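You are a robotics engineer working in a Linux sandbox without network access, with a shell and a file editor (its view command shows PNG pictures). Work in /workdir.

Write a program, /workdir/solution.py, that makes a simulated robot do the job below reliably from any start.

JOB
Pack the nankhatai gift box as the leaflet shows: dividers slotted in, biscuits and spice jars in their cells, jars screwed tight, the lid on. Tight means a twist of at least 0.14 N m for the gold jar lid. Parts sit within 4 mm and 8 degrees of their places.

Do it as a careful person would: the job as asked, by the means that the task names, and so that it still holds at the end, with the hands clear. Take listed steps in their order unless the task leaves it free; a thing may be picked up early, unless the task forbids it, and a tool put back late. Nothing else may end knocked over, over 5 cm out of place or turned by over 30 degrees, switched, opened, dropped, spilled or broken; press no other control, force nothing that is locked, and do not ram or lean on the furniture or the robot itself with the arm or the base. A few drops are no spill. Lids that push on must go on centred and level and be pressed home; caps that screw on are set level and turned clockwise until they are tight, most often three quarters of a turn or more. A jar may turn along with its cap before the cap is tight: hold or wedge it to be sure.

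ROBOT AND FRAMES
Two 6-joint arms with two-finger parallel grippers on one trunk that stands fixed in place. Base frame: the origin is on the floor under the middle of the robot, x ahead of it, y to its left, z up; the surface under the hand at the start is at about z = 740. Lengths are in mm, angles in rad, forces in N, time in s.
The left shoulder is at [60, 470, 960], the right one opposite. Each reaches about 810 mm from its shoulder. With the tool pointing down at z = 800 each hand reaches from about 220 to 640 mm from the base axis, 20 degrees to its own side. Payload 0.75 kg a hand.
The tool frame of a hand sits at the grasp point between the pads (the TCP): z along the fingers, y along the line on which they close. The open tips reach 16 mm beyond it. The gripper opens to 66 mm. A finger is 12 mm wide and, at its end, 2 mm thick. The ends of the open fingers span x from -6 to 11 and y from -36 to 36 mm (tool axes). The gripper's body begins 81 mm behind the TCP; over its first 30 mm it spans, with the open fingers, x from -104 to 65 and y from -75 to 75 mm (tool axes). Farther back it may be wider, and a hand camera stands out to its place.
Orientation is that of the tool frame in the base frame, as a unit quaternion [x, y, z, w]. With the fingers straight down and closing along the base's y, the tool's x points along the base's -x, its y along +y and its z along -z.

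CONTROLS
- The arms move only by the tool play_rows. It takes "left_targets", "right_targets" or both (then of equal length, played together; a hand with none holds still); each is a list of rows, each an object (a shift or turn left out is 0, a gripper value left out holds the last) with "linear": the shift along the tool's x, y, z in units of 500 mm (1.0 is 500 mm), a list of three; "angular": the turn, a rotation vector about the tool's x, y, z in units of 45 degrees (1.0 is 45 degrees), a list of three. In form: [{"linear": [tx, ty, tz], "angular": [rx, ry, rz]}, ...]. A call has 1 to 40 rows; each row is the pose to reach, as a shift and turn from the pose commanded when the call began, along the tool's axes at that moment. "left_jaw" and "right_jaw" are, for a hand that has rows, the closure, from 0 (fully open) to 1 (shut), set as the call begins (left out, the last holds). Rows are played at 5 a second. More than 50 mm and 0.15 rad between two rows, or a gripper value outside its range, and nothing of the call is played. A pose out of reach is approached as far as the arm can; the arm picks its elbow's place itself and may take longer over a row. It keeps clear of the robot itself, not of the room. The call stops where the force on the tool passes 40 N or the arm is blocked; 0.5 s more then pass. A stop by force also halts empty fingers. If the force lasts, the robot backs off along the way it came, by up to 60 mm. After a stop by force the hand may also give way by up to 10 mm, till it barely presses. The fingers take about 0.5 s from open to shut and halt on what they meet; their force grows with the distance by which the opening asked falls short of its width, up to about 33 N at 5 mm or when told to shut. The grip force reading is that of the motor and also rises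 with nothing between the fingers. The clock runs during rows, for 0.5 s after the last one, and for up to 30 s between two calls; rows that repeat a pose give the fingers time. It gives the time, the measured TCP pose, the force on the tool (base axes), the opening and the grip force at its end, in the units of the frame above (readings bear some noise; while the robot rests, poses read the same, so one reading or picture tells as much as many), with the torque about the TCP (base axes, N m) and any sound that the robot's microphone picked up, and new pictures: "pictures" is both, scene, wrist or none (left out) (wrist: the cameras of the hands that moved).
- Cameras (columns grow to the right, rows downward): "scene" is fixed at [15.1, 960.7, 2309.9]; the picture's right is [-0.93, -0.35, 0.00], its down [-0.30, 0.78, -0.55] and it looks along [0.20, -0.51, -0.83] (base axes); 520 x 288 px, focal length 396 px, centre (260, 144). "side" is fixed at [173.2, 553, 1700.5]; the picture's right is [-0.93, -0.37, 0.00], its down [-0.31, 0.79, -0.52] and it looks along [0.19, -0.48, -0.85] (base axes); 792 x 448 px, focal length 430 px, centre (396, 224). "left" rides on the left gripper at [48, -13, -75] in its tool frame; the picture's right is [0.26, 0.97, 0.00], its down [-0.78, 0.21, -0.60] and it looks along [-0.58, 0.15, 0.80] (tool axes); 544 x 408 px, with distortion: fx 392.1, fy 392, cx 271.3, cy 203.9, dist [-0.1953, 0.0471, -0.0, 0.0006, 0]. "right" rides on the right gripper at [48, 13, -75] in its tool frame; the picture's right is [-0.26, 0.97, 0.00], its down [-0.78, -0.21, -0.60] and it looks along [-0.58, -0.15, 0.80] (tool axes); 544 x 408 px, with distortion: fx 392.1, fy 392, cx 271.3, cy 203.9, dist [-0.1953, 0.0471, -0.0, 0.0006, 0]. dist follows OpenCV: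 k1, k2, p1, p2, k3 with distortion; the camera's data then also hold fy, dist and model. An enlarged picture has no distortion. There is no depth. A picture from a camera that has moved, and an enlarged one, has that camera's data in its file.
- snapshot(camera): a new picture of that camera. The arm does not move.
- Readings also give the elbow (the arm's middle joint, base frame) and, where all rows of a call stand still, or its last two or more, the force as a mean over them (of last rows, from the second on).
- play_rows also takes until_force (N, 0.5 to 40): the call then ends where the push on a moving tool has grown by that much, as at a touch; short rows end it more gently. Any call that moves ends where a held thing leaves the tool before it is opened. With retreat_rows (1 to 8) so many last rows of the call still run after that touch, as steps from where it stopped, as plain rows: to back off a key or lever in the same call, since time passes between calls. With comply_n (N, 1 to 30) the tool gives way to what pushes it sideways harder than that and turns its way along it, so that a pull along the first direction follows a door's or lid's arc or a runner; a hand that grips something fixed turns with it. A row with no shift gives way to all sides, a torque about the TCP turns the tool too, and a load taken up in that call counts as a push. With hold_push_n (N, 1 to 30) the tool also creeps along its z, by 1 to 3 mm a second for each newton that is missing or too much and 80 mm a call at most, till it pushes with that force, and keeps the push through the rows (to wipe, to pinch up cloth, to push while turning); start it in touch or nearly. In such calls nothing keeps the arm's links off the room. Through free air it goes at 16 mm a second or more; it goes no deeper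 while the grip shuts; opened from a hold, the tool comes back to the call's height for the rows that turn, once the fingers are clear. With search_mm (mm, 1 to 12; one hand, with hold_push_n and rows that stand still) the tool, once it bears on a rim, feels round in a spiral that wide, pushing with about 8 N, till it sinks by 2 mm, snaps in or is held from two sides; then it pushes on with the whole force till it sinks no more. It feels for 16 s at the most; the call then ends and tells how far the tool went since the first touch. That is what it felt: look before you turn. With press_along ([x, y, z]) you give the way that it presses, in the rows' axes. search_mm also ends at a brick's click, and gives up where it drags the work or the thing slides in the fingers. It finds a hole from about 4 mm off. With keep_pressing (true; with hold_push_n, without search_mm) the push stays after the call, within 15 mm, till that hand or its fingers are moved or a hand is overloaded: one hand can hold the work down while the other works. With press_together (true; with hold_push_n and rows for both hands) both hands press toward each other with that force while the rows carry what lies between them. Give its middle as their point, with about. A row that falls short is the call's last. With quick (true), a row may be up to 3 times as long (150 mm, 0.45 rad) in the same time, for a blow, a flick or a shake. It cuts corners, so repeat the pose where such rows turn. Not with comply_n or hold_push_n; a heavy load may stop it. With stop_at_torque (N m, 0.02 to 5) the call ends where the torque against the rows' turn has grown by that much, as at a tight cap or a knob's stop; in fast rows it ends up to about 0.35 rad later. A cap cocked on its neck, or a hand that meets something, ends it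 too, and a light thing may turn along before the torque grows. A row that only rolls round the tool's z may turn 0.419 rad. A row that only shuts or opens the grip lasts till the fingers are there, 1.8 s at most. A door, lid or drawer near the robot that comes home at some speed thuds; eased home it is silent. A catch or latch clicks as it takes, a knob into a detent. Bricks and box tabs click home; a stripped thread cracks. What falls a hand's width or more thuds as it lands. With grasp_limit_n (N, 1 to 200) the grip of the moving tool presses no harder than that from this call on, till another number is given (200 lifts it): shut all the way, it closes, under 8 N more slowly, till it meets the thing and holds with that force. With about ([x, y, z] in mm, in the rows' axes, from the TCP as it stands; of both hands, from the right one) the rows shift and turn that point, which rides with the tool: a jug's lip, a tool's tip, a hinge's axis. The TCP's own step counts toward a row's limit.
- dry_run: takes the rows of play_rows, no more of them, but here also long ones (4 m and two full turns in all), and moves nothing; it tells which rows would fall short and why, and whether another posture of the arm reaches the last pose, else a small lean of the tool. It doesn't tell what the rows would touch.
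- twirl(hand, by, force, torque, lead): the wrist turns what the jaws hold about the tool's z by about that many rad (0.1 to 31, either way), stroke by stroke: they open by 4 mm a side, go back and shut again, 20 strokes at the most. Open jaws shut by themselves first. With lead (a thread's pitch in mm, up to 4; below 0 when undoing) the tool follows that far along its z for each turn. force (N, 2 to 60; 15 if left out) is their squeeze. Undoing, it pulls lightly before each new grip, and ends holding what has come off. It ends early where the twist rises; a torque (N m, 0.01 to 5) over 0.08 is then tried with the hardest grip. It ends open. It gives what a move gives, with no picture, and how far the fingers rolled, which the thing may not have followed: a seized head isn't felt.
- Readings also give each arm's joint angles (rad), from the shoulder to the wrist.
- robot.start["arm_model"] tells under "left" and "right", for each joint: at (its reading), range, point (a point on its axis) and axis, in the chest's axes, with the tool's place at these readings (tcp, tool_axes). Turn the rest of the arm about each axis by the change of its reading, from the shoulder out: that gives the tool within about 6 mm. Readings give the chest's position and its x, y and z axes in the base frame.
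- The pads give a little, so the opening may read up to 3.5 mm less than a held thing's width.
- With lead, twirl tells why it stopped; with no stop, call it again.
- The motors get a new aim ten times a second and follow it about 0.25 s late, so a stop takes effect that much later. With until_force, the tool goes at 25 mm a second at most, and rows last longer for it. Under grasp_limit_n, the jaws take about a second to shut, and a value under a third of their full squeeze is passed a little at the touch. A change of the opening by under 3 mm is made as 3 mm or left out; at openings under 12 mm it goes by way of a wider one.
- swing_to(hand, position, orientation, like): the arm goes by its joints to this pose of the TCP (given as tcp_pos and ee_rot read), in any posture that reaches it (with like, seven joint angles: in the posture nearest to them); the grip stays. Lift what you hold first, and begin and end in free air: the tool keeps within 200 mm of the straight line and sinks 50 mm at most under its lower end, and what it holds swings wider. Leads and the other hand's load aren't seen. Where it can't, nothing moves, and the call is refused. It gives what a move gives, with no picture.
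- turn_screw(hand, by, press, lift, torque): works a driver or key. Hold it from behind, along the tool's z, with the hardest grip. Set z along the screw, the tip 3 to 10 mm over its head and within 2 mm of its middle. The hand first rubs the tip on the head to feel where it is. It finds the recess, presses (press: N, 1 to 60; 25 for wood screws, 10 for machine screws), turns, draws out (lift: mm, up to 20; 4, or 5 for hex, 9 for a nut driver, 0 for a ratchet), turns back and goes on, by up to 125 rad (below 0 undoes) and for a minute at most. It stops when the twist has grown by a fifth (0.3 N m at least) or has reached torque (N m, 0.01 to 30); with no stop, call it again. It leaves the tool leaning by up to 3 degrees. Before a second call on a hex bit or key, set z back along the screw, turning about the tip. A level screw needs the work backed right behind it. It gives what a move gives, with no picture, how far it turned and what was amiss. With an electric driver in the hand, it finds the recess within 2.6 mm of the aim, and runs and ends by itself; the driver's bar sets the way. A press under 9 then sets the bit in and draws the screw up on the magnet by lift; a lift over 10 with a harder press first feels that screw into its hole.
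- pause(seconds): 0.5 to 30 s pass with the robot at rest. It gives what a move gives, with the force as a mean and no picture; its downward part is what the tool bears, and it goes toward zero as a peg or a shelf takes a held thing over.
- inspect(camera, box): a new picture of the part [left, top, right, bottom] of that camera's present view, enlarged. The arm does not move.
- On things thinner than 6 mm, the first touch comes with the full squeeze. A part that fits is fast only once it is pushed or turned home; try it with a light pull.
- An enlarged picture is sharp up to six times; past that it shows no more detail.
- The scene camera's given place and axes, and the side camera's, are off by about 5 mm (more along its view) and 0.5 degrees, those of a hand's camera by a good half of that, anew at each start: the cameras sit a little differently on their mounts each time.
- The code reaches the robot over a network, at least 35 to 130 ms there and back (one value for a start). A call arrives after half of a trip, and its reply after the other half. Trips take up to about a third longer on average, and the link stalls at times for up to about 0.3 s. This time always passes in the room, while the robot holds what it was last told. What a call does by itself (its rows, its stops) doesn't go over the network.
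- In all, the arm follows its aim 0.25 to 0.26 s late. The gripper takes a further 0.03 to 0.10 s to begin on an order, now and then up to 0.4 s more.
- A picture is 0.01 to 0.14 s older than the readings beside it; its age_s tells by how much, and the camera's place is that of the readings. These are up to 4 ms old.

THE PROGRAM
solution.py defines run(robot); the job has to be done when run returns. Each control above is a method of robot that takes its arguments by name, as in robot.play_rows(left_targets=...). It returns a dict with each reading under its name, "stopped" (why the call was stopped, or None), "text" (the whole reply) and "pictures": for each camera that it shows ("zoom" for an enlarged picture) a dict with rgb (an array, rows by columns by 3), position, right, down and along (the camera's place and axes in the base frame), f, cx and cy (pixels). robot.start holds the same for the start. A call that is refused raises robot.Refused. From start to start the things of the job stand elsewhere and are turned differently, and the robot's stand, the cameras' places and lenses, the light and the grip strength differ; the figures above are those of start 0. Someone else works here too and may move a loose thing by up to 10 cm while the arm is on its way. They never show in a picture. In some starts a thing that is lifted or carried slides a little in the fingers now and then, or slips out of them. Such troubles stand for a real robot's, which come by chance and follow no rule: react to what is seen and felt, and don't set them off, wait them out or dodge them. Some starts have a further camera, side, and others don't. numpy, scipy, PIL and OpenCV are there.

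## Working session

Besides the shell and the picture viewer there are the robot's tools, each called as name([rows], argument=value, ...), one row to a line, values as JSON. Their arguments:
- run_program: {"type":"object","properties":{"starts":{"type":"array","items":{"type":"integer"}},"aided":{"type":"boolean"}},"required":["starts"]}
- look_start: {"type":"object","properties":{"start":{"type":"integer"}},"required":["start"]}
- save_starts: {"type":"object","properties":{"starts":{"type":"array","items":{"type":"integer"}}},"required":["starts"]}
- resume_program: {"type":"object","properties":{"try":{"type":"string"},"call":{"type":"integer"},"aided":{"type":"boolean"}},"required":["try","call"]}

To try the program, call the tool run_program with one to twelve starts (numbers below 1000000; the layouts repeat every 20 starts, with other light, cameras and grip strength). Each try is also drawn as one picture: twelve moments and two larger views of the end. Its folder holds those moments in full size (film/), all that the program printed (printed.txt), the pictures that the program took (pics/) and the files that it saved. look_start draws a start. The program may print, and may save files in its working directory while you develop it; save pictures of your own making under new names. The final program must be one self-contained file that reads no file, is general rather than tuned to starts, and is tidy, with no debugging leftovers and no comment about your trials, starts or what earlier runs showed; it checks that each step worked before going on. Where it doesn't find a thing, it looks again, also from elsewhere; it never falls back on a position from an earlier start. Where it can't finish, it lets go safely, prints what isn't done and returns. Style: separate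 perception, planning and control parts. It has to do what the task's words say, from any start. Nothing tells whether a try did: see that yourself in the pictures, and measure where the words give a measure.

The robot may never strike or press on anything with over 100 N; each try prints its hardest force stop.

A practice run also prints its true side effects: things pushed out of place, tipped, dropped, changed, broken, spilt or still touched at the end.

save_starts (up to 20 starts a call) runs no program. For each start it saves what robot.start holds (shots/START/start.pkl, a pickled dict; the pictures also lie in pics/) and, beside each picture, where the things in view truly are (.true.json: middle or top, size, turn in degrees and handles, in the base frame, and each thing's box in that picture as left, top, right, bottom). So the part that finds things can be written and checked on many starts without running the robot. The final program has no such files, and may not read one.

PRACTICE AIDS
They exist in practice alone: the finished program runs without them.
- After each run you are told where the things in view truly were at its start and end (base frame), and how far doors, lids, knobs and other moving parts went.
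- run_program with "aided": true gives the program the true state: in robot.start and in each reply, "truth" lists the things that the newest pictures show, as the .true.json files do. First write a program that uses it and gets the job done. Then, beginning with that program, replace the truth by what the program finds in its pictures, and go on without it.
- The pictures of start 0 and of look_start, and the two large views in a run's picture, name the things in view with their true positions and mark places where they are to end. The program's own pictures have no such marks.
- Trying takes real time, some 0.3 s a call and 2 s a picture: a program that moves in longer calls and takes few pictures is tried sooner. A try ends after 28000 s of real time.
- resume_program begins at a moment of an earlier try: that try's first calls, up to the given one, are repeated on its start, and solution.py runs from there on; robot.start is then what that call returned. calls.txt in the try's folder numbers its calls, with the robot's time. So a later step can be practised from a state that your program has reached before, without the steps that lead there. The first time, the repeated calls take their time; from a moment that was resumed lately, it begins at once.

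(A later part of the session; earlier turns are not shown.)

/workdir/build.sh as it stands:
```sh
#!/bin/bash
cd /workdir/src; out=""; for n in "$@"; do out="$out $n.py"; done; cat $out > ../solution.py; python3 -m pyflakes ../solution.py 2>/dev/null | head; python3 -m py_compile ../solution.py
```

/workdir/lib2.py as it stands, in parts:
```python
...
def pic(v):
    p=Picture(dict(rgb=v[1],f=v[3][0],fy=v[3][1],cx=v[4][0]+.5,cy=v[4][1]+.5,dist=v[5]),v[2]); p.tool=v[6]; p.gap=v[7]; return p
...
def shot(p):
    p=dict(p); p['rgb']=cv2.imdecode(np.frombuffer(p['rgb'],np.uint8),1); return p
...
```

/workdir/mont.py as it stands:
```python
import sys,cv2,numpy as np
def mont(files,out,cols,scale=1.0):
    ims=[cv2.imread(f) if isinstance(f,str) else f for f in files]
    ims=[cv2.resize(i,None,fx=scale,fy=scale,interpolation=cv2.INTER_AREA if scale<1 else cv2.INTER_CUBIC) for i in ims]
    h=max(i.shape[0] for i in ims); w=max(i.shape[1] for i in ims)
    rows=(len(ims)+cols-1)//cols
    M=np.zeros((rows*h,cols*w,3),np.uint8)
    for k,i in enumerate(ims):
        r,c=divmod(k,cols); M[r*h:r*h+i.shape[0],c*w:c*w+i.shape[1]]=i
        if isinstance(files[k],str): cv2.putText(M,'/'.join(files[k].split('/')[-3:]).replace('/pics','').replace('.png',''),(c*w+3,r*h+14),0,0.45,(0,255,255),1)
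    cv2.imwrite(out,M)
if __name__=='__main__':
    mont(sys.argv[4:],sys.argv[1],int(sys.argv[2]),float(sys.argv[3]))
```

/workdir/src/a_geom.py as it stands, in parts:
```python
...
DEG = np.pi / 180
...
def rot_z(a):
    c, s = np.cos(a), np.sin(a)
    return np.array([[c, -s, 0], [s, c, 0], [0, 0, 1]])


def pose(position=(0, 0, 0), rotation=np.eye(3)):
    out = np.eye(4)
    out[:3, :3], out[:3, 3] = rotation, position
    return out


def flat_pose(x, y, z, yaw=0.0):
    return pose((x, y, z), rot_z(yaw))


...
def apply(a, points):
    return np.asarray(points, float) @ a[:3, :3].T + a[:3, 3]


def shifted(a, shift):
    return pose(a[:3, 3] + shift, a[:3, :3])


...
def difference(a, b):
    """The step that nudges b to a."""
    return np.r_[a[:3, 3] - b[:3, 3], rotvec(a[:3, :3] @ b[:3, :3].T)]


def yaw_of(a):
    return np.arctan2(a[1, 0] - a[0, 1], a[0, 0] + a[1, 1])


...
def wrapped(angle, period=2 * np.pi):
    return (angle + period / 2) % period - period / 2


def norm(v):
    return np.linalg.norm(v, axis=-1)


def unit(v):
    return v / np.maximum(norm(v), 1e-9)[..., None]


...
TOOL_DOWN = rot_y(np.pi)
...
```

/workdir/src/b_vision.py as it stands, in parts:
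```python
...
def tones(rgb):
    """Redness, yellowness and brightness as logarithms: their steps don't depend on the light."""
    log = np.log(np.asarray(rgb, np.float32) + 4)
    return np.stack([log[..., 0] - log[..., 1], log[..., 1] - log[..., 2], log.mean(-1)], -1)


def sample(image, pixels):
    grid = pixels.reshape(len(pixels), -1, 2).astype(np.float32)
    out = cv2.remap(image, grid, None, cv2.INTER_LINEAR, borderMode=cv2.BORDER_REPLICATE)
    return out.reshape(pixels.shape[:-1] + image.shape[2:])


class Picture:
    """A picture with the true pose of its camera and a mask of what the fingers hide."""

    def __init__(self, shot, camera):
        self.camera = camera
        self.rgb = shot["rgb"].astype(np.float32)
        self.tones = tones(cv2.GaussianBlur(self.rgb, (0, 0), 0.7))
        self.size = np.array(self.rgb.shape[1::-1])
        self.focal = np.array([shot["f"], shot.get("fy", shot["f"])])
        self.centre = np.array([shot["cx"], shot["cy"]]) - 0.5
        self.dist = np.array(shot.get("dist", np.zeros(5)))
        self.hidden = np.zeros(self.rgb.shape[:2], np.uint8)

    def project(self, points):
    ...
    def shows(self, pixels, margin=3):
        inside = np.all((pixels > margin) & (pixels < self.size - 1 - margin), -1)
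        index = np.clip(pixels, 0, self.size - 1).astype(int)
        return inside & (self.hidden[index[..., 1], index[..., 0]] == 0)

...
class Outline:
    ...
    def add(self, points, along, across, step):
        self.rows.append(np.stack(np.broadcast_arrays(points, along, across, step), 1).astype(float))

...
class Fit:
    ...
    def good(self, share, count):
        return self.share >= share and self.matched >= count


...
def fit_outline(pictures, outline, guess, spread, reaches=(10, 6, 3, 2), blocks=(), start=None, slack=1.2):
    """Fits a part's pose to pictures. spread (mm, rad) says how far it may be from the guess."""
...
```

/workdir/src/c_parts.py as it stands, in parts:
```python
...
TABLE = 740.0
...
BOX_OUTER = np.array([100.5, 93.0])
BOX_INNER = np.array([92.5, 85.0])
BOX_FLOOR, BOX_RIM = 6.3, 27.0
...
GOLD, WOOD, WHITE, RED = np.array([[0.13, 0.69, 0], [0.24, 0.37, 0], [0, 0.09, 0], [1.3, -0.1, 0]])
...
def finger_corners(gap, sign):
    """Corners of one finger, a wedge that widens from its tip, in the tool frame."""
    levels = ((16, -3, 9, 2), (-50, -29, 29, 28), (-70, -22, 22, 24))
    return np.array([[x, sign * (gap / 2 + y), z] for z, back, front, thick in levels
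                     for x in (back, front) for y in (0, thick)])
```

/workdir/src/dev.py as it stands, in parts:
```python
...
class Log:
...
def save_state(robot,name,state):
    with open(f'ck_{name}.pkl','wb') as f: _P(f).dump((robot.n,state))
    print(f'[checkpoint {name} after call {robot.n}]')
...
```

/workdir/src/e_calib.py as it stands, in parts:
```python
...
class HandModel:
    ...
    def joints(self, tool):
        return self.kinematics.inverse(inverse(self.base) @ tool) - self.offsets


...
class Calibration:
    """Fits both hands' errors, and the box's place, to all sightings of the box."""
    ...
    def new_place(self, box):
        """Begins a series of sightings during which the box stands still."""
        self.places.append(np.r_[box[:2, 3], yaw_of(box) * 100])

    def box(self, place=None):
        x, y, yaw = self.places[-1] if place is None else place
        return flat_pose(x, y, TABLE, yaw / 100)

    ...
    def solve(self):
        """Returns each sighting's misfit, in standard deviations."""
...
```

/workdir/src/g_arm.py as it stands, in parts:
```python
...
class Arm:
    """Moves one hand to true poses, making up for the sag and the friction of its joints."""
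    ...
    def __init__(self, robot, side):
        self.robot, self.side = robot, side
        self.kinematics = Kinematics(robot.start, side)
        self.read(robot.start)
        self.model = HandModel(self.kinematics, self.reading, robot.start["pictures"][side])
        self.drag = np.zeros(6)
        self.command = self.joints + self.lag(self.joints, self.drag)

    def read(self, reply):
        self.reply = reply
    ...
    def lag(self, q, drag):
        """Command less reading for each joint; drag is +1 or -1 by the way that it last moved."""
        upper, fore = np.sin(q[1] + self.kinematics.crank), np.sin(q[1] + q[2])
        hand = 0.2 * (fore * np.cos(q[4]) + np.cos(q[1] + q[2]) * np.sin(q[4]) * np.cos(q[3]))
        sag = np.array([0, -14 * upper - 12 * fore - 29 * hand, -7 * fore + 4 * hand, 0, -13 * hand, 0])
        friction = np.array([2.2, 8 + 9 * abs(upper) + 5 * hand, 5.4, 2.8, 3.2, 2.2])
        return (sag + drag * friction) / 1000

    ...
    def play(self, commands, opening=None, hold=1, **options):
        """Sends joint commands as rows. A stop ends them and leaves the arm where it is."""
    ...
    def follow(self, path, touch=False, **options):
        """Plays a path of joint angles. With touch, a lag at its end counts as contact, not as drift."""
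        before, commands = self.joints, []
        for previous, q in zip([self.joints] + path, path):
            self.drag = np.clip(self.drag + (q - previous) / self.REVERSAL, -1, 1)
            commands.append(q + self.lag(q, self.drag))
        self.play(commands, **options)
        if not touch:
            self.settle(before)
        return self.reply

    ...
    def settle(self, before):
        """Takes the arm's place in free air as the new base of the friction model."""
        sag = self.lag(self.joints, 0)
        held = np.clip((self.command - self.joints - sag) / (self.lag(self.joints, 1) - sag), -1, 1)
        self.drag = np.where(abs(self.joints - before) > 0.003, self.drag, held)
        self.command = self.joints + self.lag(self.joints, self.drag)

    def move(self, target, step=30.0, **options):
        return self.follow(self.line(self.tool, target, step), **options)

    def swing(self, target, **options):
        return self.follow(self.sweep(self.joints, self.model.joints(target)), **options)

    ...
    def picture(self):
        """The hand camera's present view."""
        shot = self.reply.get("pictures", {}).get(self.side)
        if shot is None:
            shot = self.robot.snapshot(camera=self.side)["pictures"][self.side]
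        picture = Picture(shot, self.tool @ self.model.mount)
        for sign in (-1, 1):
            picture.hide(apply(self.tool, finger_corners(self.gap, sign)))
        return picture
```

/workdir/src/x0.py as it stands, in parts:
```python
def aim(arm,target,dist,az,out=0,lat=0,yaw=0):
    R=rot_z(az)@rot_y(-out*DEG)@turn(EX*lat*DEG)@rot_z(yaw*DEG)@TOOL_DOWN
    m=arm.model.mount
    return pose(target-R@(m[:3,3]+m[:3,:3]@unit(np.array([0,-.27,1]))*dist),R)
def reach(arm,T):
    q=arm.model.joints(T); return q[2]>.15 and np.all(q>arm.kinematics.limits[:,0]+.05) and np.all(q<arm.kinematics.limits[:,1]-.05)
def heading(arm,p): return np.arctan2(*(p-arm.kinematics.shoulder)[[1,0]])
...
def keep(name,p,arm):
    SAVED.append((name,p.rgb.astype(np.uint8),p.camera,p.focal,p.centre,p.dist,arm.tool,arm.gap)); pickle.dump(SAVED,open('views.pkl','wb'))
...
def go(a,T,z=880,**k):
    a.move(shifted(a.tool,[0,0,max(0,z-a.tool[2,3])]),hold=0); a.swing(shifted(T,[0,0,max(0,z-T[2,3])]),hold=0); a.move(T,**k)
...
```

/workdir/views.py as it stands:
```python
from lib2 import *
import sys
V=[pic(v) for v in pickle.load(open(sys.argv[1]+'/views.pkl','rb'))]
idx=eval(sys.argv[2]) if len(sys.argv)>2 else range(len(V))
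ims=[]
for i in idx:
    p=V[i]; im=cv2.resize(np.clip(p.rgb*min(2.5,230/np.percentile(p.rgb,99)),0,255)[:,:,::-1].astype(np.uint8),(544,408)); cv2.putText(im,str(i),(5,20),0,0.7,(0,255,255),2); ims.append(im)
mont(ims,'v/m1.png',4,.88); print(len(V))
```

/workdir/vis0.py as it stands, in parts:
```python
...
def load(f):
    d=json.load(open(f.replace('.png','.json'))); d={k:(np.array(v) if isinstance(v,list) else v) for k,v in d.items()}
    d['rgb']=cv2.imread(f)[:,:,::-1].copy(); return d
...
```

resume_program(try="017_start0", call=322)

```text
start 0: the program ran to its end; ended at 769 s after 155 calls; force stops 0; side effects: none; picture: runs/021_start0/film.png
truly, at the start (base frame, mm): gift box middle [434.0, 25.0, 753.0], turned -77.0 degrees; long divider middle [480.0, 300.0, 758.0], turned -90.0 degrees; long divider middle [520.0, 300.0, 758.0], turned -90.0 degrees; short divider middle [560.0, 300.0, 758.0], turned -90.0 degrees; short divider middle [600.0, 300.0, 758.0], turned -90.0 degrees; square saffron jar middle [415.0, 373.0, 770.0], turned -23.0 degrees; square pistachio jar middle [429.0, 249.0, 770.0], turned -77.0 degrees; square clove jar middle [518.0, 474.0, 762.0], turned 68.0 degrees; cardamom biscuit case middle [315.0, -338.0, 764.0], turned 177.0 degrees; rose biscuit case middle [288.0, -155.0, 764.0], turned -90.0 degrees; cocoa biscuit case middle [375.0, -438.0, 756.0], turned -171.0 degrees; cocoa biscuit case middle [360.0, -158.0, 764.0], turned 47.0 degrees; rose biscuit case middle [387.0, -337.0, 764.0], turned -90.0 degrees; cardamom biscuit case middle [317.0, -255.0, 764.0], turned -90.0 degrees; gift box lid middle [532.0, -255.0, 786.0], turned -90.0 degrees; gold jar lid middle [328.0, 417.0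, 754.0], turned -39.0 degrees
truly, at the end (base frame, mm): gift box middle [364.0, 25.0, 753.0], turned -89.0 degrees; long divider middle [393.0, 26.0, 756.0], turned -90.0 degrees; long divider middle [335.0, 25.0, 756.0], turned -89.0 degrees; short divider middle [364.0, -6.0, 757.0], turned 0.0 degrees; short divider middle [364.0, 56.0, 757.0], turned 1.0 degrees; square saffron jar middle [362.0, 87.0, 768.0], turned -101.0 degrees; square pistachio jar middle [364.0, 24.0, 768.0], turned 163.0 degrees; square clove jar middle [365.0, -39.0, 768.0], turned -17.0 degrees; cardamom biscuit case middle [315.0, -338.0, 764.0], turned 176.0 degrees; rose biscuit case middle [308.0, 26.0, 762.0], turned -90.0 degrees; cocoa biscuit case middle [423.0, 89.0, 762.0], turned -171.0 degrees; cocoa biscuit case middle [307.0, -39.0, 762.0], turned 47.0 degrees; rose biscuit case middle [387.0, -337.0, 764.0], turned -90.0 degrees; cardamom biscuit case middle [419.0, -33.0, 762.0], turned -100.0 degrees; gift box lid middle [365.0, 26.0, 784.0], turned -89.0 degrees; gold jar lid middle [362.0, 87.0, 788.0], turned 143.0 degrees
0.67 -0.18 -0.02  0.12] F [1.8, 2.0, 3.7] M [-0.1, 0.15, 0.0] gap 0.0 0.0 None []
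down 5 t 671.8 err [ 1.23  1.02  8.82  0.26 -0.45  0.11] F [-3.1, -2.6, 13.1] M [-0.19, 0.25, 0.02] gap 0.0 0.2 None []
cocoa [-0.25  1.4  -0.04  0.    0.    0.  ] 38 48
at t 706.5 err [1.38 0.58 0.83 0.29 0.05 0.29] F [1.6, 0.0, -3.3] M [0.04, 0.06, 0.09] gap 61.9 0.0 None []
gripped t 708.3 err [ 2.08  0.47  1.22  0.2  -0.14  0.51] F [1.0, 0.9, 0.7] M [-0.05, 0.03, 0.04] gap 47.7 5.3 None []
gripped t 709.6 err [ 2.18  0.47  1.22  0.2  -0.14  0.51] F [1.5, 0.4, -0.7] M [-0.03, 0.0, 0.04] gap 47.7 5.3 None []
[ 1.03  1.01  0.72 -0.12  0.99  0.19]
over t 716.9 err [ 5.9  -2.13  1.15  0.29 -0.22 -0.35] F [0.8, 1.7, 2.6] M [-0.13, 0.14, 0.0] gap 47.7 5.7 None []
down 30 t 719.2 err [-0.26  0.85 -0.74 -0.25 -0.09 -0.17] F [0.0, 2.3, 2.0] M [-0.11, 0.11, 0.0] gap 47.7 5.1 None []
down 15 t 720.7 err [-0.87  0.27  0.82  0.11  0.19 -0.13] F [0.4, 1.5, 2.9] M [-0.18, 0.07, -0.01] gap 47.7 5.7 None []
down 5 t 722.1 err [ 0.98  0.33  4.44  0.45  0.09 -0.33] F [-6.6, -9.7, 4.2] M [-0.01, 0.15, -0.03] gap 47.7 5.0 None []
 box [ 0.14  0.16  0.01  0.03 -0.05  0.07] 272 373
[checkpoint bis after call 272]
lid [-1.62  1.16  0.47 -0.02 -0.06 -0.1 ] 147 155
at t 748.5 err [ 1.05 -0.17  1.59 -0.04 -0.57 -0.27] F [10.1, 4.8, -2.7] M [0.01, 0.14, -0.01] gap 44.5 0.0 None []
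gripped t 749.5 err [-0.06 -0.25  1.79 -0.23 -0.26 -0.37] F [-0.1, -0.8, 0.7] M [0.1, -0.14, -0.04] gap 22.7 32.9 None []
lifted t 751.1 err [-2.78 -0.35 -2.75 -0.58  0.37 -0.31] F [2.4, 1.2, -7.2] M [0.11, -0.15, 0.0] gap 22.7 32.5 None []
[ 1.03  1.    0.53 -0.03  1.61  0.55]
over t 755.8 err [ 4.09 -2.45 -0.34  0.04  0.02 -0.57] F [11.9, 18.2, -1.5] M [-0.2, 0.03, -0.02] gap 22.7 32.4 None []
in hand [ 0.29 -0.71  0.04 -0.62 -0.84 -0.08] 31 40
observer [-0.41  0.38  0.98  0.07 -0.39 -0.01] 214 267
[checkpoint lid after call 288]
down 40 t 758.1 err [-1.18  0.28 -1.98 -0.15  0.27 -0.1 ] F [2.9, 4.0, 0.6] M [-0.19, 0.05, -0.01] gap 22.7 32.8 None []
down 27 t 759.5 err [-0.51 -0.37 -1.7  -0.1   0.05  0.19] F [4.6, 8.0, -0.6] M [-0.11, 0.18, 0.0] gap 22.7 33.1 None []
   observer [-0.38 -0.88 -2.37 -0.16 -0.13  0.12] 216 261
down 18 t 760.9 err [ 0.51  0.89  3.69  0.34 -0.32  0.16] F [-0.2, 1.0, -0.8] M [-0.14, 0.14, -0.02] gap 22.7 32.9 None []
down 10 t 762.3 err [ 1.41  1.26  5.38  0.62 -0.5   0.12] F [-0.7, -0.7, 2.3] M [-0.16, 0.11, -0.03] gap 22.5 32.9 None []
   observer [ 2.19  0.86  4.39  0.05 -0.38  0.02] 192 258
```

```bash
cd /workdir; cat runs/021_start0/printed.txt | sed 's/ None \[\]//; s/ M \[[^]]*\]//' | cut -c1-200 | head -50; python3 views.py runs/021_start0 "range(0,16)"
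```

```text
 box [-0.47 -0.06 -0.3   0.03 -0.05 -0.76] 275 365
True
 box [-0.19 -0.01  0.03 -0.02 -0.03  0.01] 293 377
cocoa [-0.31  1.72 -0.06 -0.01  0.02  0.  ] 34 48
at t 589.7 err [-1.06 -0.66 -0.56 -0.18  0.23 -0.13] F [-0.3, -0.2, -3.7] gap 61.9 0.0
gripped t 591.5 err [-0.66 -0.37 -0.07 -0.17  0.11 -0.13] F [1.2, 2.1, 0.1] gap 47.9 5.9
gripped t 592.8 err [-0.36 -0.47  0.13 -0.06  0.11 -0.13] F [1.0, 1.3, -0.7] gap 47.9 5.8
[ 1.06  0.65  1.36 -0.03  1.13  1.02]
over t 597.0 err [ 2.48 -0.7   0.4  -0.14 -0.11 -0.05] F [-0.5, 0.3, 2.2] gap 47.9 6.1
down 30 t 599.5 err [ 0.23  0.28  0.08 -0.18 -0.15 -0.38] F [0.9, 0.8, 1.6] gap 47.9 6.1
down 15 t 601.1 err [-1.06 -1.02 -1.5   0.27  0.5  -0.1 ] F [1.0, 1.8, 2.5] gap 47.9 5.7
down 5 t 602.3 err [-0.43 -0.75 -0.58 -0.08  0.49 -0.  ] F [-3.4, -6.6, 2.1] gap 47.9 5.7
rose [-0.13  2.35 -0.07  0.   -0.01  0.  ] 37 48
at t 627.5 err [-0.49 -0.89 -1.46 -0.52  0.21 -0.01] F [-3.3, -5.4, 0.9] gap 61.7 0.1
gripped t 629.3 err [-0.88 -0.57 -1.54 -0.4   0.44 -0.12] F [-3.2, -4.9, 1.9] gap 47.9 6.0
gripped t 630.6 err [-0.78 -0.46 -1.54 -0.4   0.44 -0.12] F [-2.1, -5.1, 2.1] gap 47.9 6.3
[ 1.12  0.86  0.97 -0.02  1.32  1.07]
over t 635.3 err [ 0.34  0.88 -0.7   0.03 -0.1  -0.23] F [0.9, 1.1, 2.4] gap 47.9 6.3
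down 30 t 637.5 err [ 0.01  0.35  0.69 -0.1   0.34 -0.44] F [-0.8, -0.4, 3.3] gap 47.9 6.2
down 15 t 639.1 err [ 1.67 -0.45 -0.54  0.25 -0.37 -0.06] F [0.5, 0.5, 2.3] gap 47.9 5.9
down 5 t 640.4 err [ 2.64  1.82  2.77  0.71 -0.6   0.15] F [-0.4, -1.2, 2.7] gap 47.9 6.0
cardamom [-0.92  1.92 -0.01  0.01 -0.02 -0.  ] 41 48
at t 657.3 err [-0.16 -0.22  1.24 -0.15  0.1   0.02] F [0.7, 0.1, -5.7] gap 61.7 0.1
gripped t 659.1 err [ 1.15  1.22  2.9  -0.03 -0.47  0.27] F [-0.9, 0.2, -0.3] gap 47.2 4.4
gripped t 660.4 err [ 1.34  1.33  3.1  -0.03 -0.47  0.27] F [0.5, 1.9, 0.4] gap 47.2 4.9
[ 0.89  0.91  0.85 -0.04  1.37  0.05]
over t 666.5 err [-0.45 -0.63  4.09  0.36 -0.01 -0.13] F [-2.9, -2.7, 1.8] gap 13.9 0.1
down 30 t 668.9 err [ 1.59  0.49  1.42  0.14 -0.12  0.13] F [0.8, 0.1, 3.7] gap 0.0 0.1
down 15 t 670.5 err [-0.1  -0.65 -0.67 -0.18 -0.02  0.12] F [1.8, 2.0, 3.7] gap 0.0 0.0
down 5 t 671.8 err [ 1.23  1.02  8.82  0.26 -0.45  0.11] F [-3.1, -2.6, 13.1] gap 0.0 0.2
cocoa [-0.25  1.4  -0.04  0.    0.    0.  ] 38 48
at t 706.5 err [1.38 0.58 0.83 0.29 0.05 0.29] F [1.6, 0.0, -3.3] gap 61.9 0.0
gripped t 708.3 err [ 2.08  0.47  1.22  0.2  -0.14  0.51] F [1.0, 0.9, 0.7] gap 47.7 5.3
gripped t 709.6 err [ 2.18  0.47  1.22  0.2  -0.14  0.51] F [1.5, 0.4, -0.7] gap 47.7 5.3
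[ 1.03  1.01  0.72 -0.12  0.99  0.19]
over t 716.9 err [ 5.9  -2.13  1.15  0.29 -0.22 -0.35] F [0.8, 1.7, 2.6] gap 47.7 5.7
down 30 t 719.2 err [-0.26  0.85 -0.74 -0.25 -0.09 -0.17] F [0.0, 2.3, 2.0] gap 47.7 5.1
down 15 t 720.7 err [-0.87  0.27  0.82  0.11  0.19 -0.13] F [0.4, 1.5, 2.9] gap 47.7 5.7
down 5 t 722.1 err [ 0.98  0.33  4.44  0.45  0.09 -0.33] F [-6.6, -9.7, 4.2] gap 47.7 5.0
 box [ 0.14  0.16  0.01  0.03 -0.05  0.07] 272 373
[checkpoint bis after call 272]
lid [-1.62  1.16  0.47 -0.02 -0.06 -0.1 ] 147 155
at t 748.5 err [ 1.05 -0.17  1.59 -0.04 -0.57 -0.27] F [10.1, 4.8, -2.7] gap 44.5 0.0
gripped t 749.5 err [-0.06 -0.25  1.79 -0.23 -0.26 -0.37] F [-0.1, -0.8, 0.7] gap 22.7 32.9
lifted t 751.1 err [-2.78 -0.35 -2.75 -0.58  0.37 -0.31] F [2.4, 1.2, -7.2] gap 22.7 32.5
[ 1.03  1.    0.53 -0.03  1.61  0.55]
over t 755.8 err [ 4.09 -2.45 -0.34  0.04  0.02 -0.57] F [11.9, 18.2, -1.5] gap 22.7 32.4
in hand [ 0.29 -0.71  0.04 -0.62 -0.84 -0.08] 31 40
observer [-0.41  0.38  0.98  0.07 -0.39 -0.01] 214 267
[checkpoint lid after call 288]
42
```

View /workdir/v/m1.png

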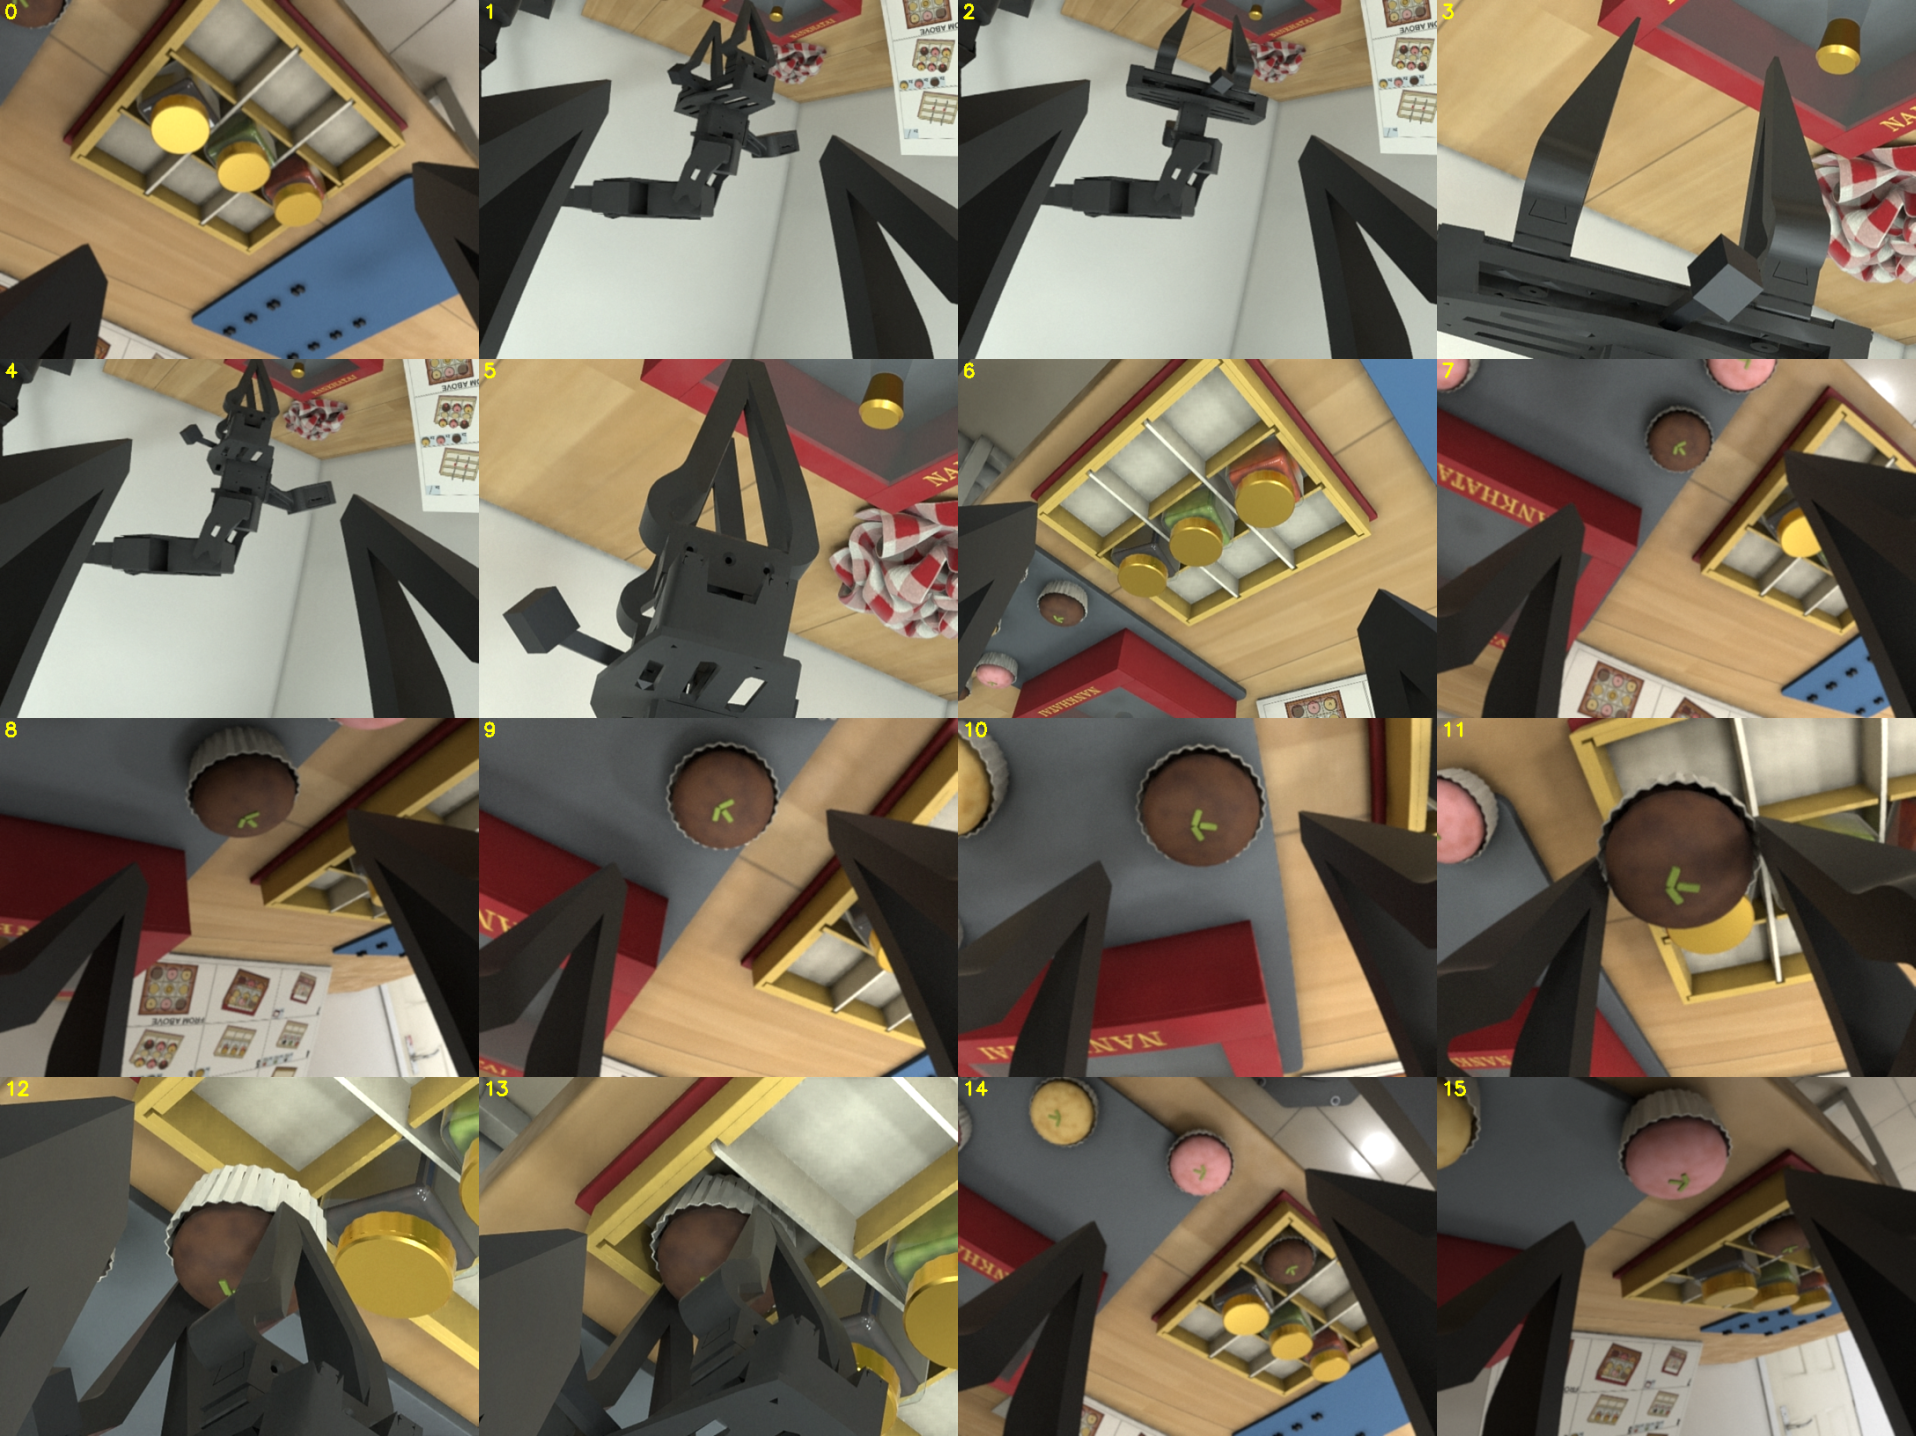

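```bash
cd /workdir; cat > t15.py <<'EOF'
from lib2 import *
V=[pic(v) for v in pickle.load(open('runs/021_start0/views.pkl','rb'))]
def cube(lo,hi): return np.array(list(itertools.product(*zip(lo,hi))),float)
ims=[]
for i in (2,4,3,5):
    p=V[i]; k=2; im=cv2.resize(np.clip(p.rgb*1.6,0,255)[:,:,::-1].astype(np.uint8),None,fx=k,fy=k,interpolation=cv2.INTER_CUBIC)
    def poly(P,col):
        h=cv2.convexHull(((p.project(apply(p.tool,P))+.5)*k).astype(np.int32)); cv2.polylines(im,[h],True,col,1)
    for s in (-1,1): poly(finger_corners(p.gap,s),(0,255,255))
    poly(cube((45,0,-92),(67,26,-68)),(0,255,0)); poly(cube((-30,-62,-111),(30,62,-72)),(255,0,255)); poly(cube((-104,-25,-160),(-30,25,-105)),(255,255,0))
    if i in (2,4): im=cv2.resize(im[0:520,250:900],None,fx=1.5,fy=1.5)
    ims.append(cv2.resize(im,(960,740)))
mont(ims,'v/m1.png',2,1)
EOF
python3 t15.py
```

```text
(no output)
```

View /workdir/v/m1.png

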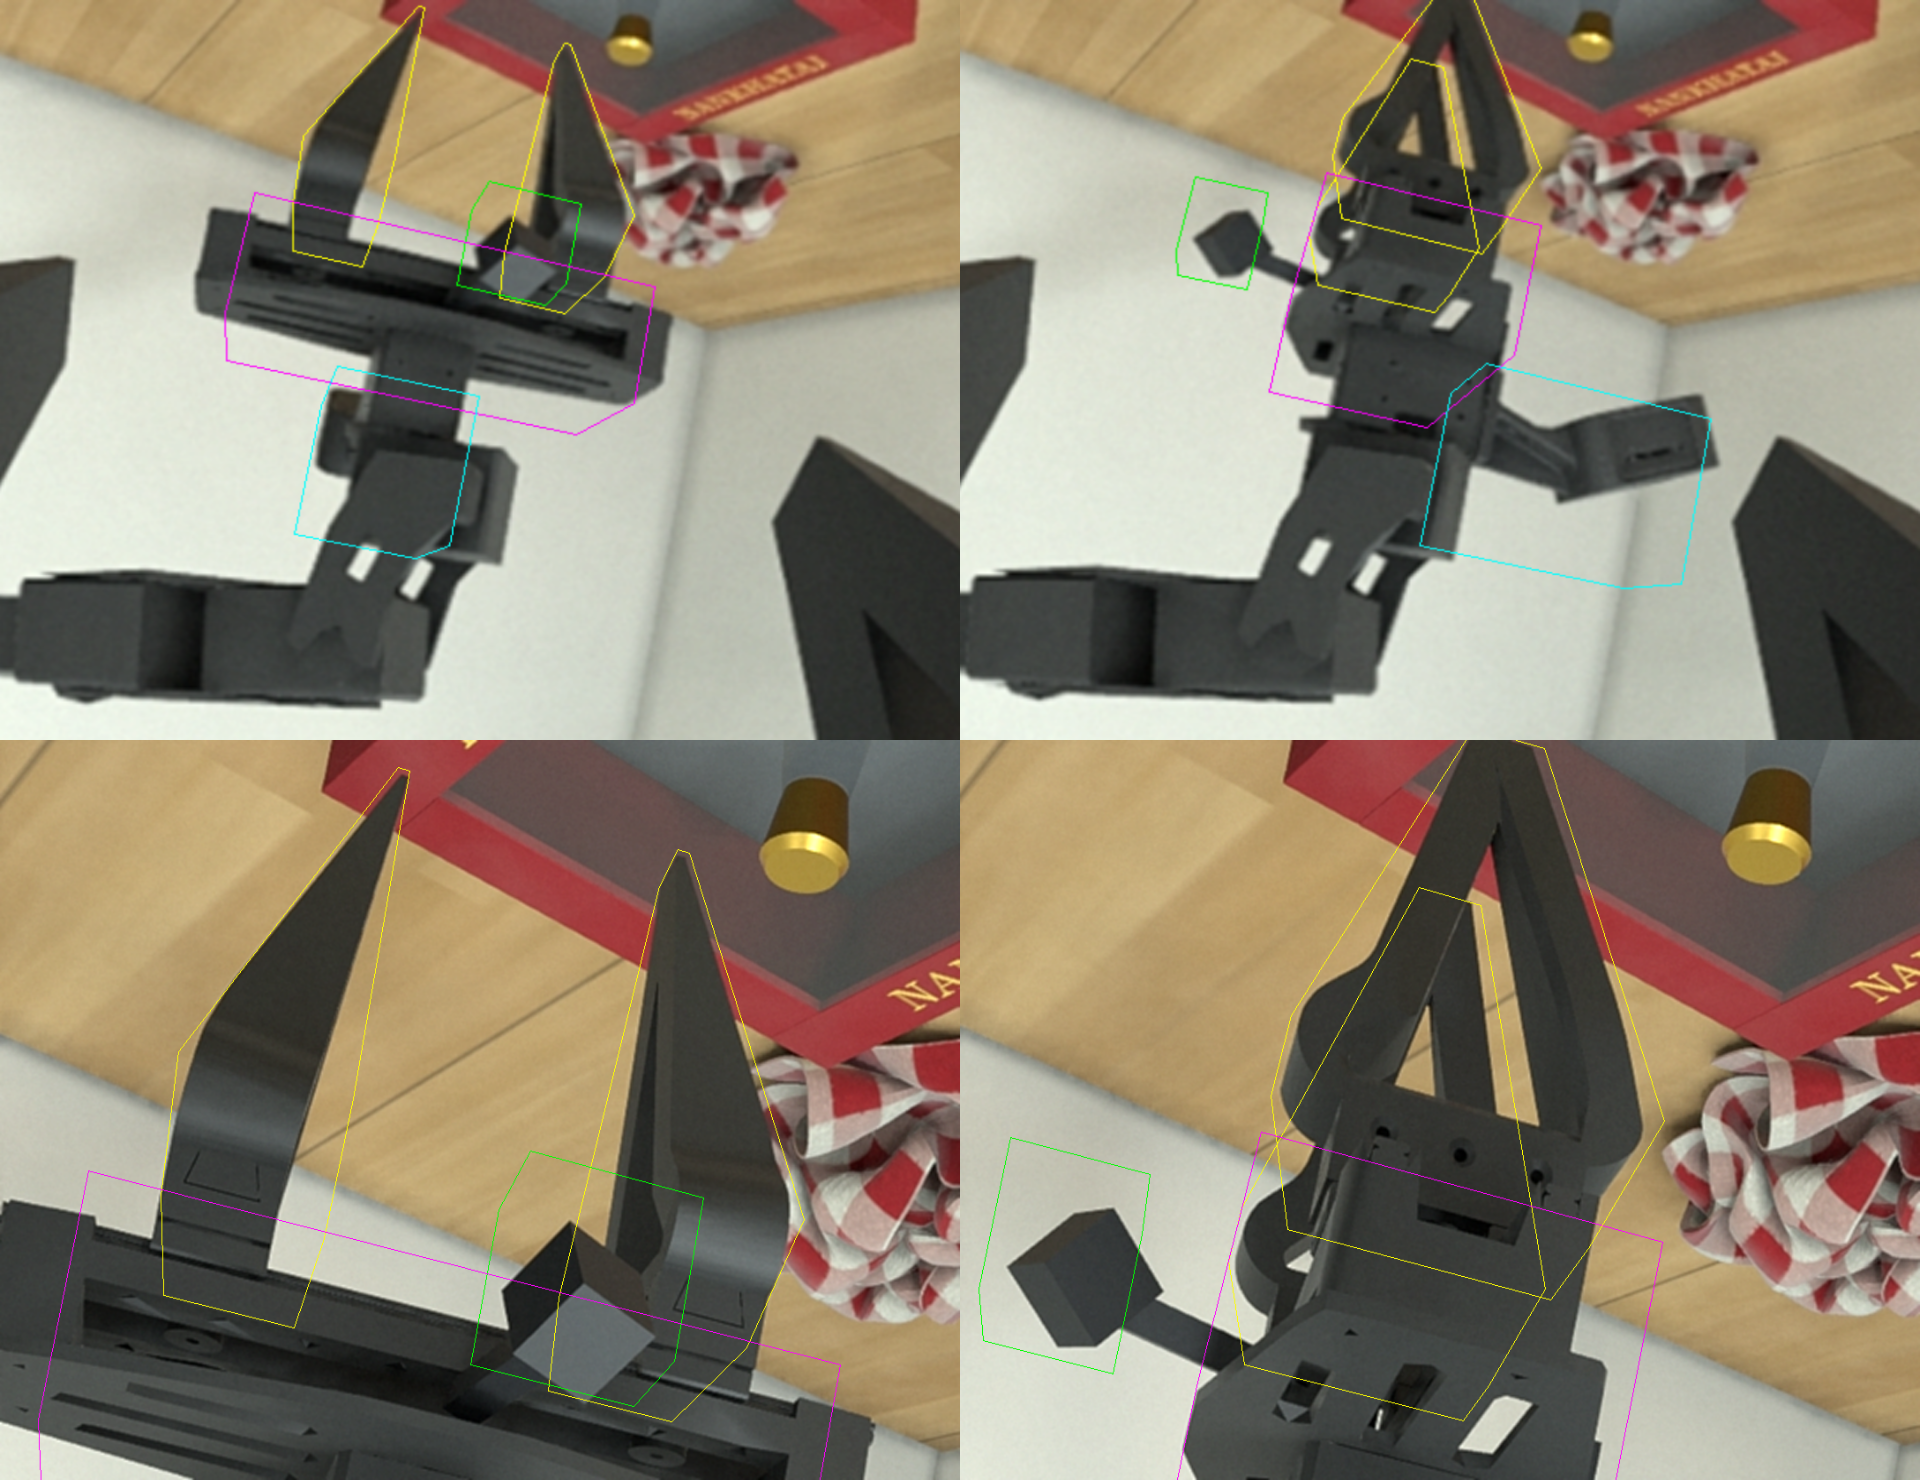

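```bash
cd /workdir; python3 - <<'EOF'
s=open('src/b_vision.py').read()
s=s.replace('''    def __init__(self, shot, camera):
        self.camera = camera
        self.rgb = shot["rgb"].astype(np.float32)
        self.tones = tones(cv2.GaussianBlur(self.rgb, (0, 0), 0.7))
''','''    def __init__(self, shot, camera, cast=np.zeros(3, np.float32)):
        self.camera = camera
        self.rgb = shot["rgb"].astype(np.float32)
        self.tones = tones(cv2.GaussianBlur(self.rgb, (0, 0), 0.7)) - cast
''')
open('src/b_vision.py','w').write(s)
s=open('src/g_arm.py').read()
s=s.replace('''        self.drag = np.zeros(6)
        self.command = self.joints + self.lag(self.joints, self.drag)

    def read''','''        self.cast = np.zeros(3, np.float32)
        self.drag, self.stickiness = np.zeros(6), np.full(6, 0.9)
        self.command = self.joints + self.lag(self.joints, self.drag)

    def read''')
s=s.replace("return (sag + drag * friction) / 1000","return (sag + drag * friction * self.stickiness) / 1000")
s=s.replace('''        before, commands = self.joints, []
''','''        before, drag, commands = self.joints, self.drag, []
''').replace('''        self.play(commands, **options)
        if not touch:
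            self.settle(before)
''','''        if not self.play(commands, **options)["stopped"] and not touch:
            if norm(path[-1] - before) < 0.1:
                friction = self.lag(before, 1) - self.lag(before, 0)
                overshoot = (self.joints - path[-1]) * (self.drag - drag) / 4
                self.stickiness = np.clip(self.stickiness * (1 - 0.5 * overshoot / friction), 0.5, 1.3)
            self.settle(before)
''')
s=s.replace("picture = Picture(shot, self.tool @ self.model.mount)","picture = Picture(shot, self.tool @ self.model.mount, self.cast)")
open('src/g_arm.py','w').write(s)
EOF
cat > src/d_find.py <<'EOF'


# =============================================================================
# Perception: finding things on the table
# =============================================================================

class TopView:
    """The work area seen from straight above at one height, put together from pictures."""
    LOW, HIGH = np.array([180.0, -680.0]), np.array([820.0, 680.0])

    def __init__(self, pictures, height, step):
        self.step = step
        xs, ys = (np.arange(low, high, step) for low, high in zip(self.LOW, self.HIGH))
        points = np.stack(np.broadcast_arrays(xs[:, None], ys[None], height), -1)
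        self.tones, steepest = np.zeros(points.shape, np.float32), np.zeros(points.shape[:2])
        for picture in pictures:
            pixels = picture.project(points)
            steepness = picture.shows(pixels) * unit(picture.camera[:3, 3] - points)[..., 2]
            better = steepness > steepest
            self.tones[better], steepest[better] = sample(picture.tones, pixels)[better], steepness[better]
        self.seen = (steepest > 0.45).astype(np.float32)

    def stencil(self, radius):
        """Offsets (x, y) of the cells of a square stencil."""
        line = np.arange(-(radius // self.step), radius // self.step + 1) * self.step
        return np.stack(np.broadcast_arrays(line[:, None], line[None]), -1)

    def mean(self, values, mask, least=0.4):
        """The mean of the values under the mask, at each place; nan where too little is seen."""
        mask = mask.astype(np.float32) / mask.sum()
        total, seen = (cv2.filter2D(v, -1, mask, borderType=cv2.BORDER_CONSTANT)
                       for v in (values.astype(np.float32) * self.seen, self.seen))
        return np.where(seen > least, total / np.maximum(seen, least), np.nan)

    def peaks(self, score, least, apart):
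        """Places (x, y, score) of the local maxima, the best first."""
        score = np.nan_to_num(score, nan=-9)
        top = ndimage.maximum_filter(score, int(2 * apart / self.step) + 1)
        cells = np.argwhere((score >= top) & (score > least))
        found = np.c_[self.LOW + cells * self.step, score[tuple(cells.T)]]
        return found[np.argsort(-found[:, 2])]


def frame_guesses(pictures, top, outer, inner, channel):
    """Places (x, y, yaw) where a rectangular frame stands out in this channel of the tones."""
    view = TopView(pictures, top, 2.5)
    values, offsets, guesses = view.tones[..., channel], view.stencil(norm(outer + 30)), []
    for yaw in np.arange(0, 180, 6) * DEG:
        local = abs(offsets @ rot_z(yaw)[:2, :2])
        beyond, within = (local - outer).max(-1), (local - inner).max(-1)
        frame, inside, outside = (view.mean(values, mask) for mask in (
            (beyond < 0) & (within > 0), within < -18, (beyond > 15) & (beyond < 30)))
        guesses += [(score, x, y, yaw) for x, y, score in view.peaks(frame - np.maximum(inside, outside), 0.05, 60)]
    return [guess[1:] for guess in sorted(guesses, reverse=True)[:4]]


def best_fit(pictures, outline, guesses, spread, reaches, **options):
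    fits = [fit_outline(pictures, outline, guess, spread, reaches, **options) for guess in guesses]
    return max(fits, key=lambda fit: fit.matched * fit.share, default=None)


def search_box(pictures, spread):
    guesses = [flat_pose(x, y, TABLE, yaw + quarter) for quarter in (0, np.pi / 2)
               for x, y, yaw in frame_guesses(pictures, TABLE + BOX_RIM, BOX_OUTER, BOX_INNER, 1)]
    return best_fit(pictures, box_outline, guesses, spread, (16, 12, 8, 5, 3, 2))


def floor_tones(picture, box):
    """The tones of the empty box's white floor."""
    grid = np.mgrid[-60:61:10, -55:56:10].reshape(2, -1).T
    pixels = picture.project(apply(box, np.c_[grid, np.full(len(grid), BOX_FLOOR)]))
    return sample(picture.tones, pixels[picture.shows(pixels)][None])[0]
EOF
cat > src/y1.py <<'EOF'
def seek_view(a,target,dist,out,az=None,lat=0,yaw=0):
    for o in range(out,60,4):
        T=aim(a,np.array(target,float),dist,heading(a,np.array(target)) if az is None else az,o,lat,yaw)
        if reach(a,T) and a.model.joints(T)[2]>.35: return T
LOOSE=[20,20,15,.1,.1,.1]
def setup(robot):
    A={s:Arm(robot,s) for s in ('left','right')}; L,R=A['left'],A['right']; L.other,R.other=R,L
    R.swing(pose([300,-450,1000],TOOL_DOWN))
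    L.swing(seek_view(L,(500,0,750),450,10),pictures='wrist'); p=L.picture(); keep('first',p,L)
    t0=time.time(); f=search_box([p],LOOSE); print('search',f.pose[:3,3],yaw_of(f.pose)/DEG,f.matched,f.seen,round(time.time()-t0,1))
    cal=Calibration([a.model for a in A.values()]); cal.new_place(f.pose); cal.add(L.model,L.joints,p,f); cal.solve()
    for a,sg in ((L,1),(R,-1)):
        fl=[]
        for dist,yaw,out,lat in ((320,0,10,0),(230,0,25,0),(400,0,40,0),(250,40,15,25),(250,90,20,0),(250,-40,15,-25),(250,-90,20,0),(350,-30,30,-20),(350,30,30,20)):
            b=cal.box(); T=seek_view(a,b[:3,3],dist,out,None,lat,yaw)
            if T is None: print('no view',dist,yaw); continue
            a.swing(T,pictures='wrist'); p=a.picture()
            f=fit_outline([p],box_outline,b,LOOSE,(30,20,12,6,3,2)); tag=''
            if not f.good(.6,80):
                keep('bad',p,a); tag='S%d/%d'%(f.matched,f.seen); f=search_box([p],LOOSE)
                if f is None: print('none'); continue
                if abs(wrapped(yaw_of(f.pose)-yaw_of(b)))>np.pi/2: f.pose=f.pose@pose(rotation=rot_z(np.pi))
            if f.good(.6,80): cal.add(a.model,a.joints,p,f); fl.append(floor_tones(p,f.pose))
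            r=cal.solve(); print(a.side,tag,f.matched,f.seen,end=' | ')
        print(r.round(1)); a.cast=(np.median(np.vstack(fl),0)-WHITE).astype(np.float32); print(a.side,'cast',a.cast,np.array([np.median(x,0) for x in fl]).std(0))
        a.swing(pose([300,450*sg,1000],TOOL_DOWN))
    print(cal.places)
    for a in A.values(): a.shot0=robot.start['pictures'][a.side]
    return A,cal
def run(robot):
    robot=Log(robot); truth0=robot.start['truth']; A,cal=setup(robot)
    save_state(robot,'cal',(A,cal))
    for a,sg in ((A['left'],1),(A['right'],-1)):
        for x,y in ((300,150),(450,150),(600,150),(600,450),(450,450),(300,450)):
            a.swing(seek_view(a,(x,y*sg,750),390,-10,0),pictures='wrist'); keep('survey '+a.side,a.picture(),a)
        names=('divider','square','gold') if sg>0 else ('biscuit','box lid'); n=0
        for t in truth0:
            if not any(k in t['name'] for k in names): continue
            if not t['tilt'] and np.random.rand()>.35: continue
            P=np.array(t['centre']); big='divider' in t['name'] or 'box lid' in t['name']
            for out,lat in ((-12,0),(15,25 if n%2 else -25)):
                T=seek_view(a,P,260 if big else 170,out,None,lat)
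                if T is not None: go(a,T,pictures='wrist'); keep('close '+a.side,a.picture(),a)
            n+=1
            T=pose([P[0],P[1],860],TOOL_DOWN)
            if reach(a,T) and n<5:
                a.move(shifted(T,[0,0,20])); a.move(T,step=8); e=[norm(difference(a.tool,T)[:3])]
                for i in range(3): a.move(T,hold=2); e.append(norm(difference(a.tool,T)[:3]))
                print('servo',a.joints[2].round(2),np.array(e),a.stickiness)
        go(a,pose([300,450*sg,1000],TOOL_DOWN))
    pickle.dump(({s:a.cast for s,a in A.items()},cal.box(),truth0),open('extra.pkl','wb'))
EOF
./build.sh a_geom b_vision c_parts d_find e_calib g_arm dev x0 y1
```

```text
(no output)
```

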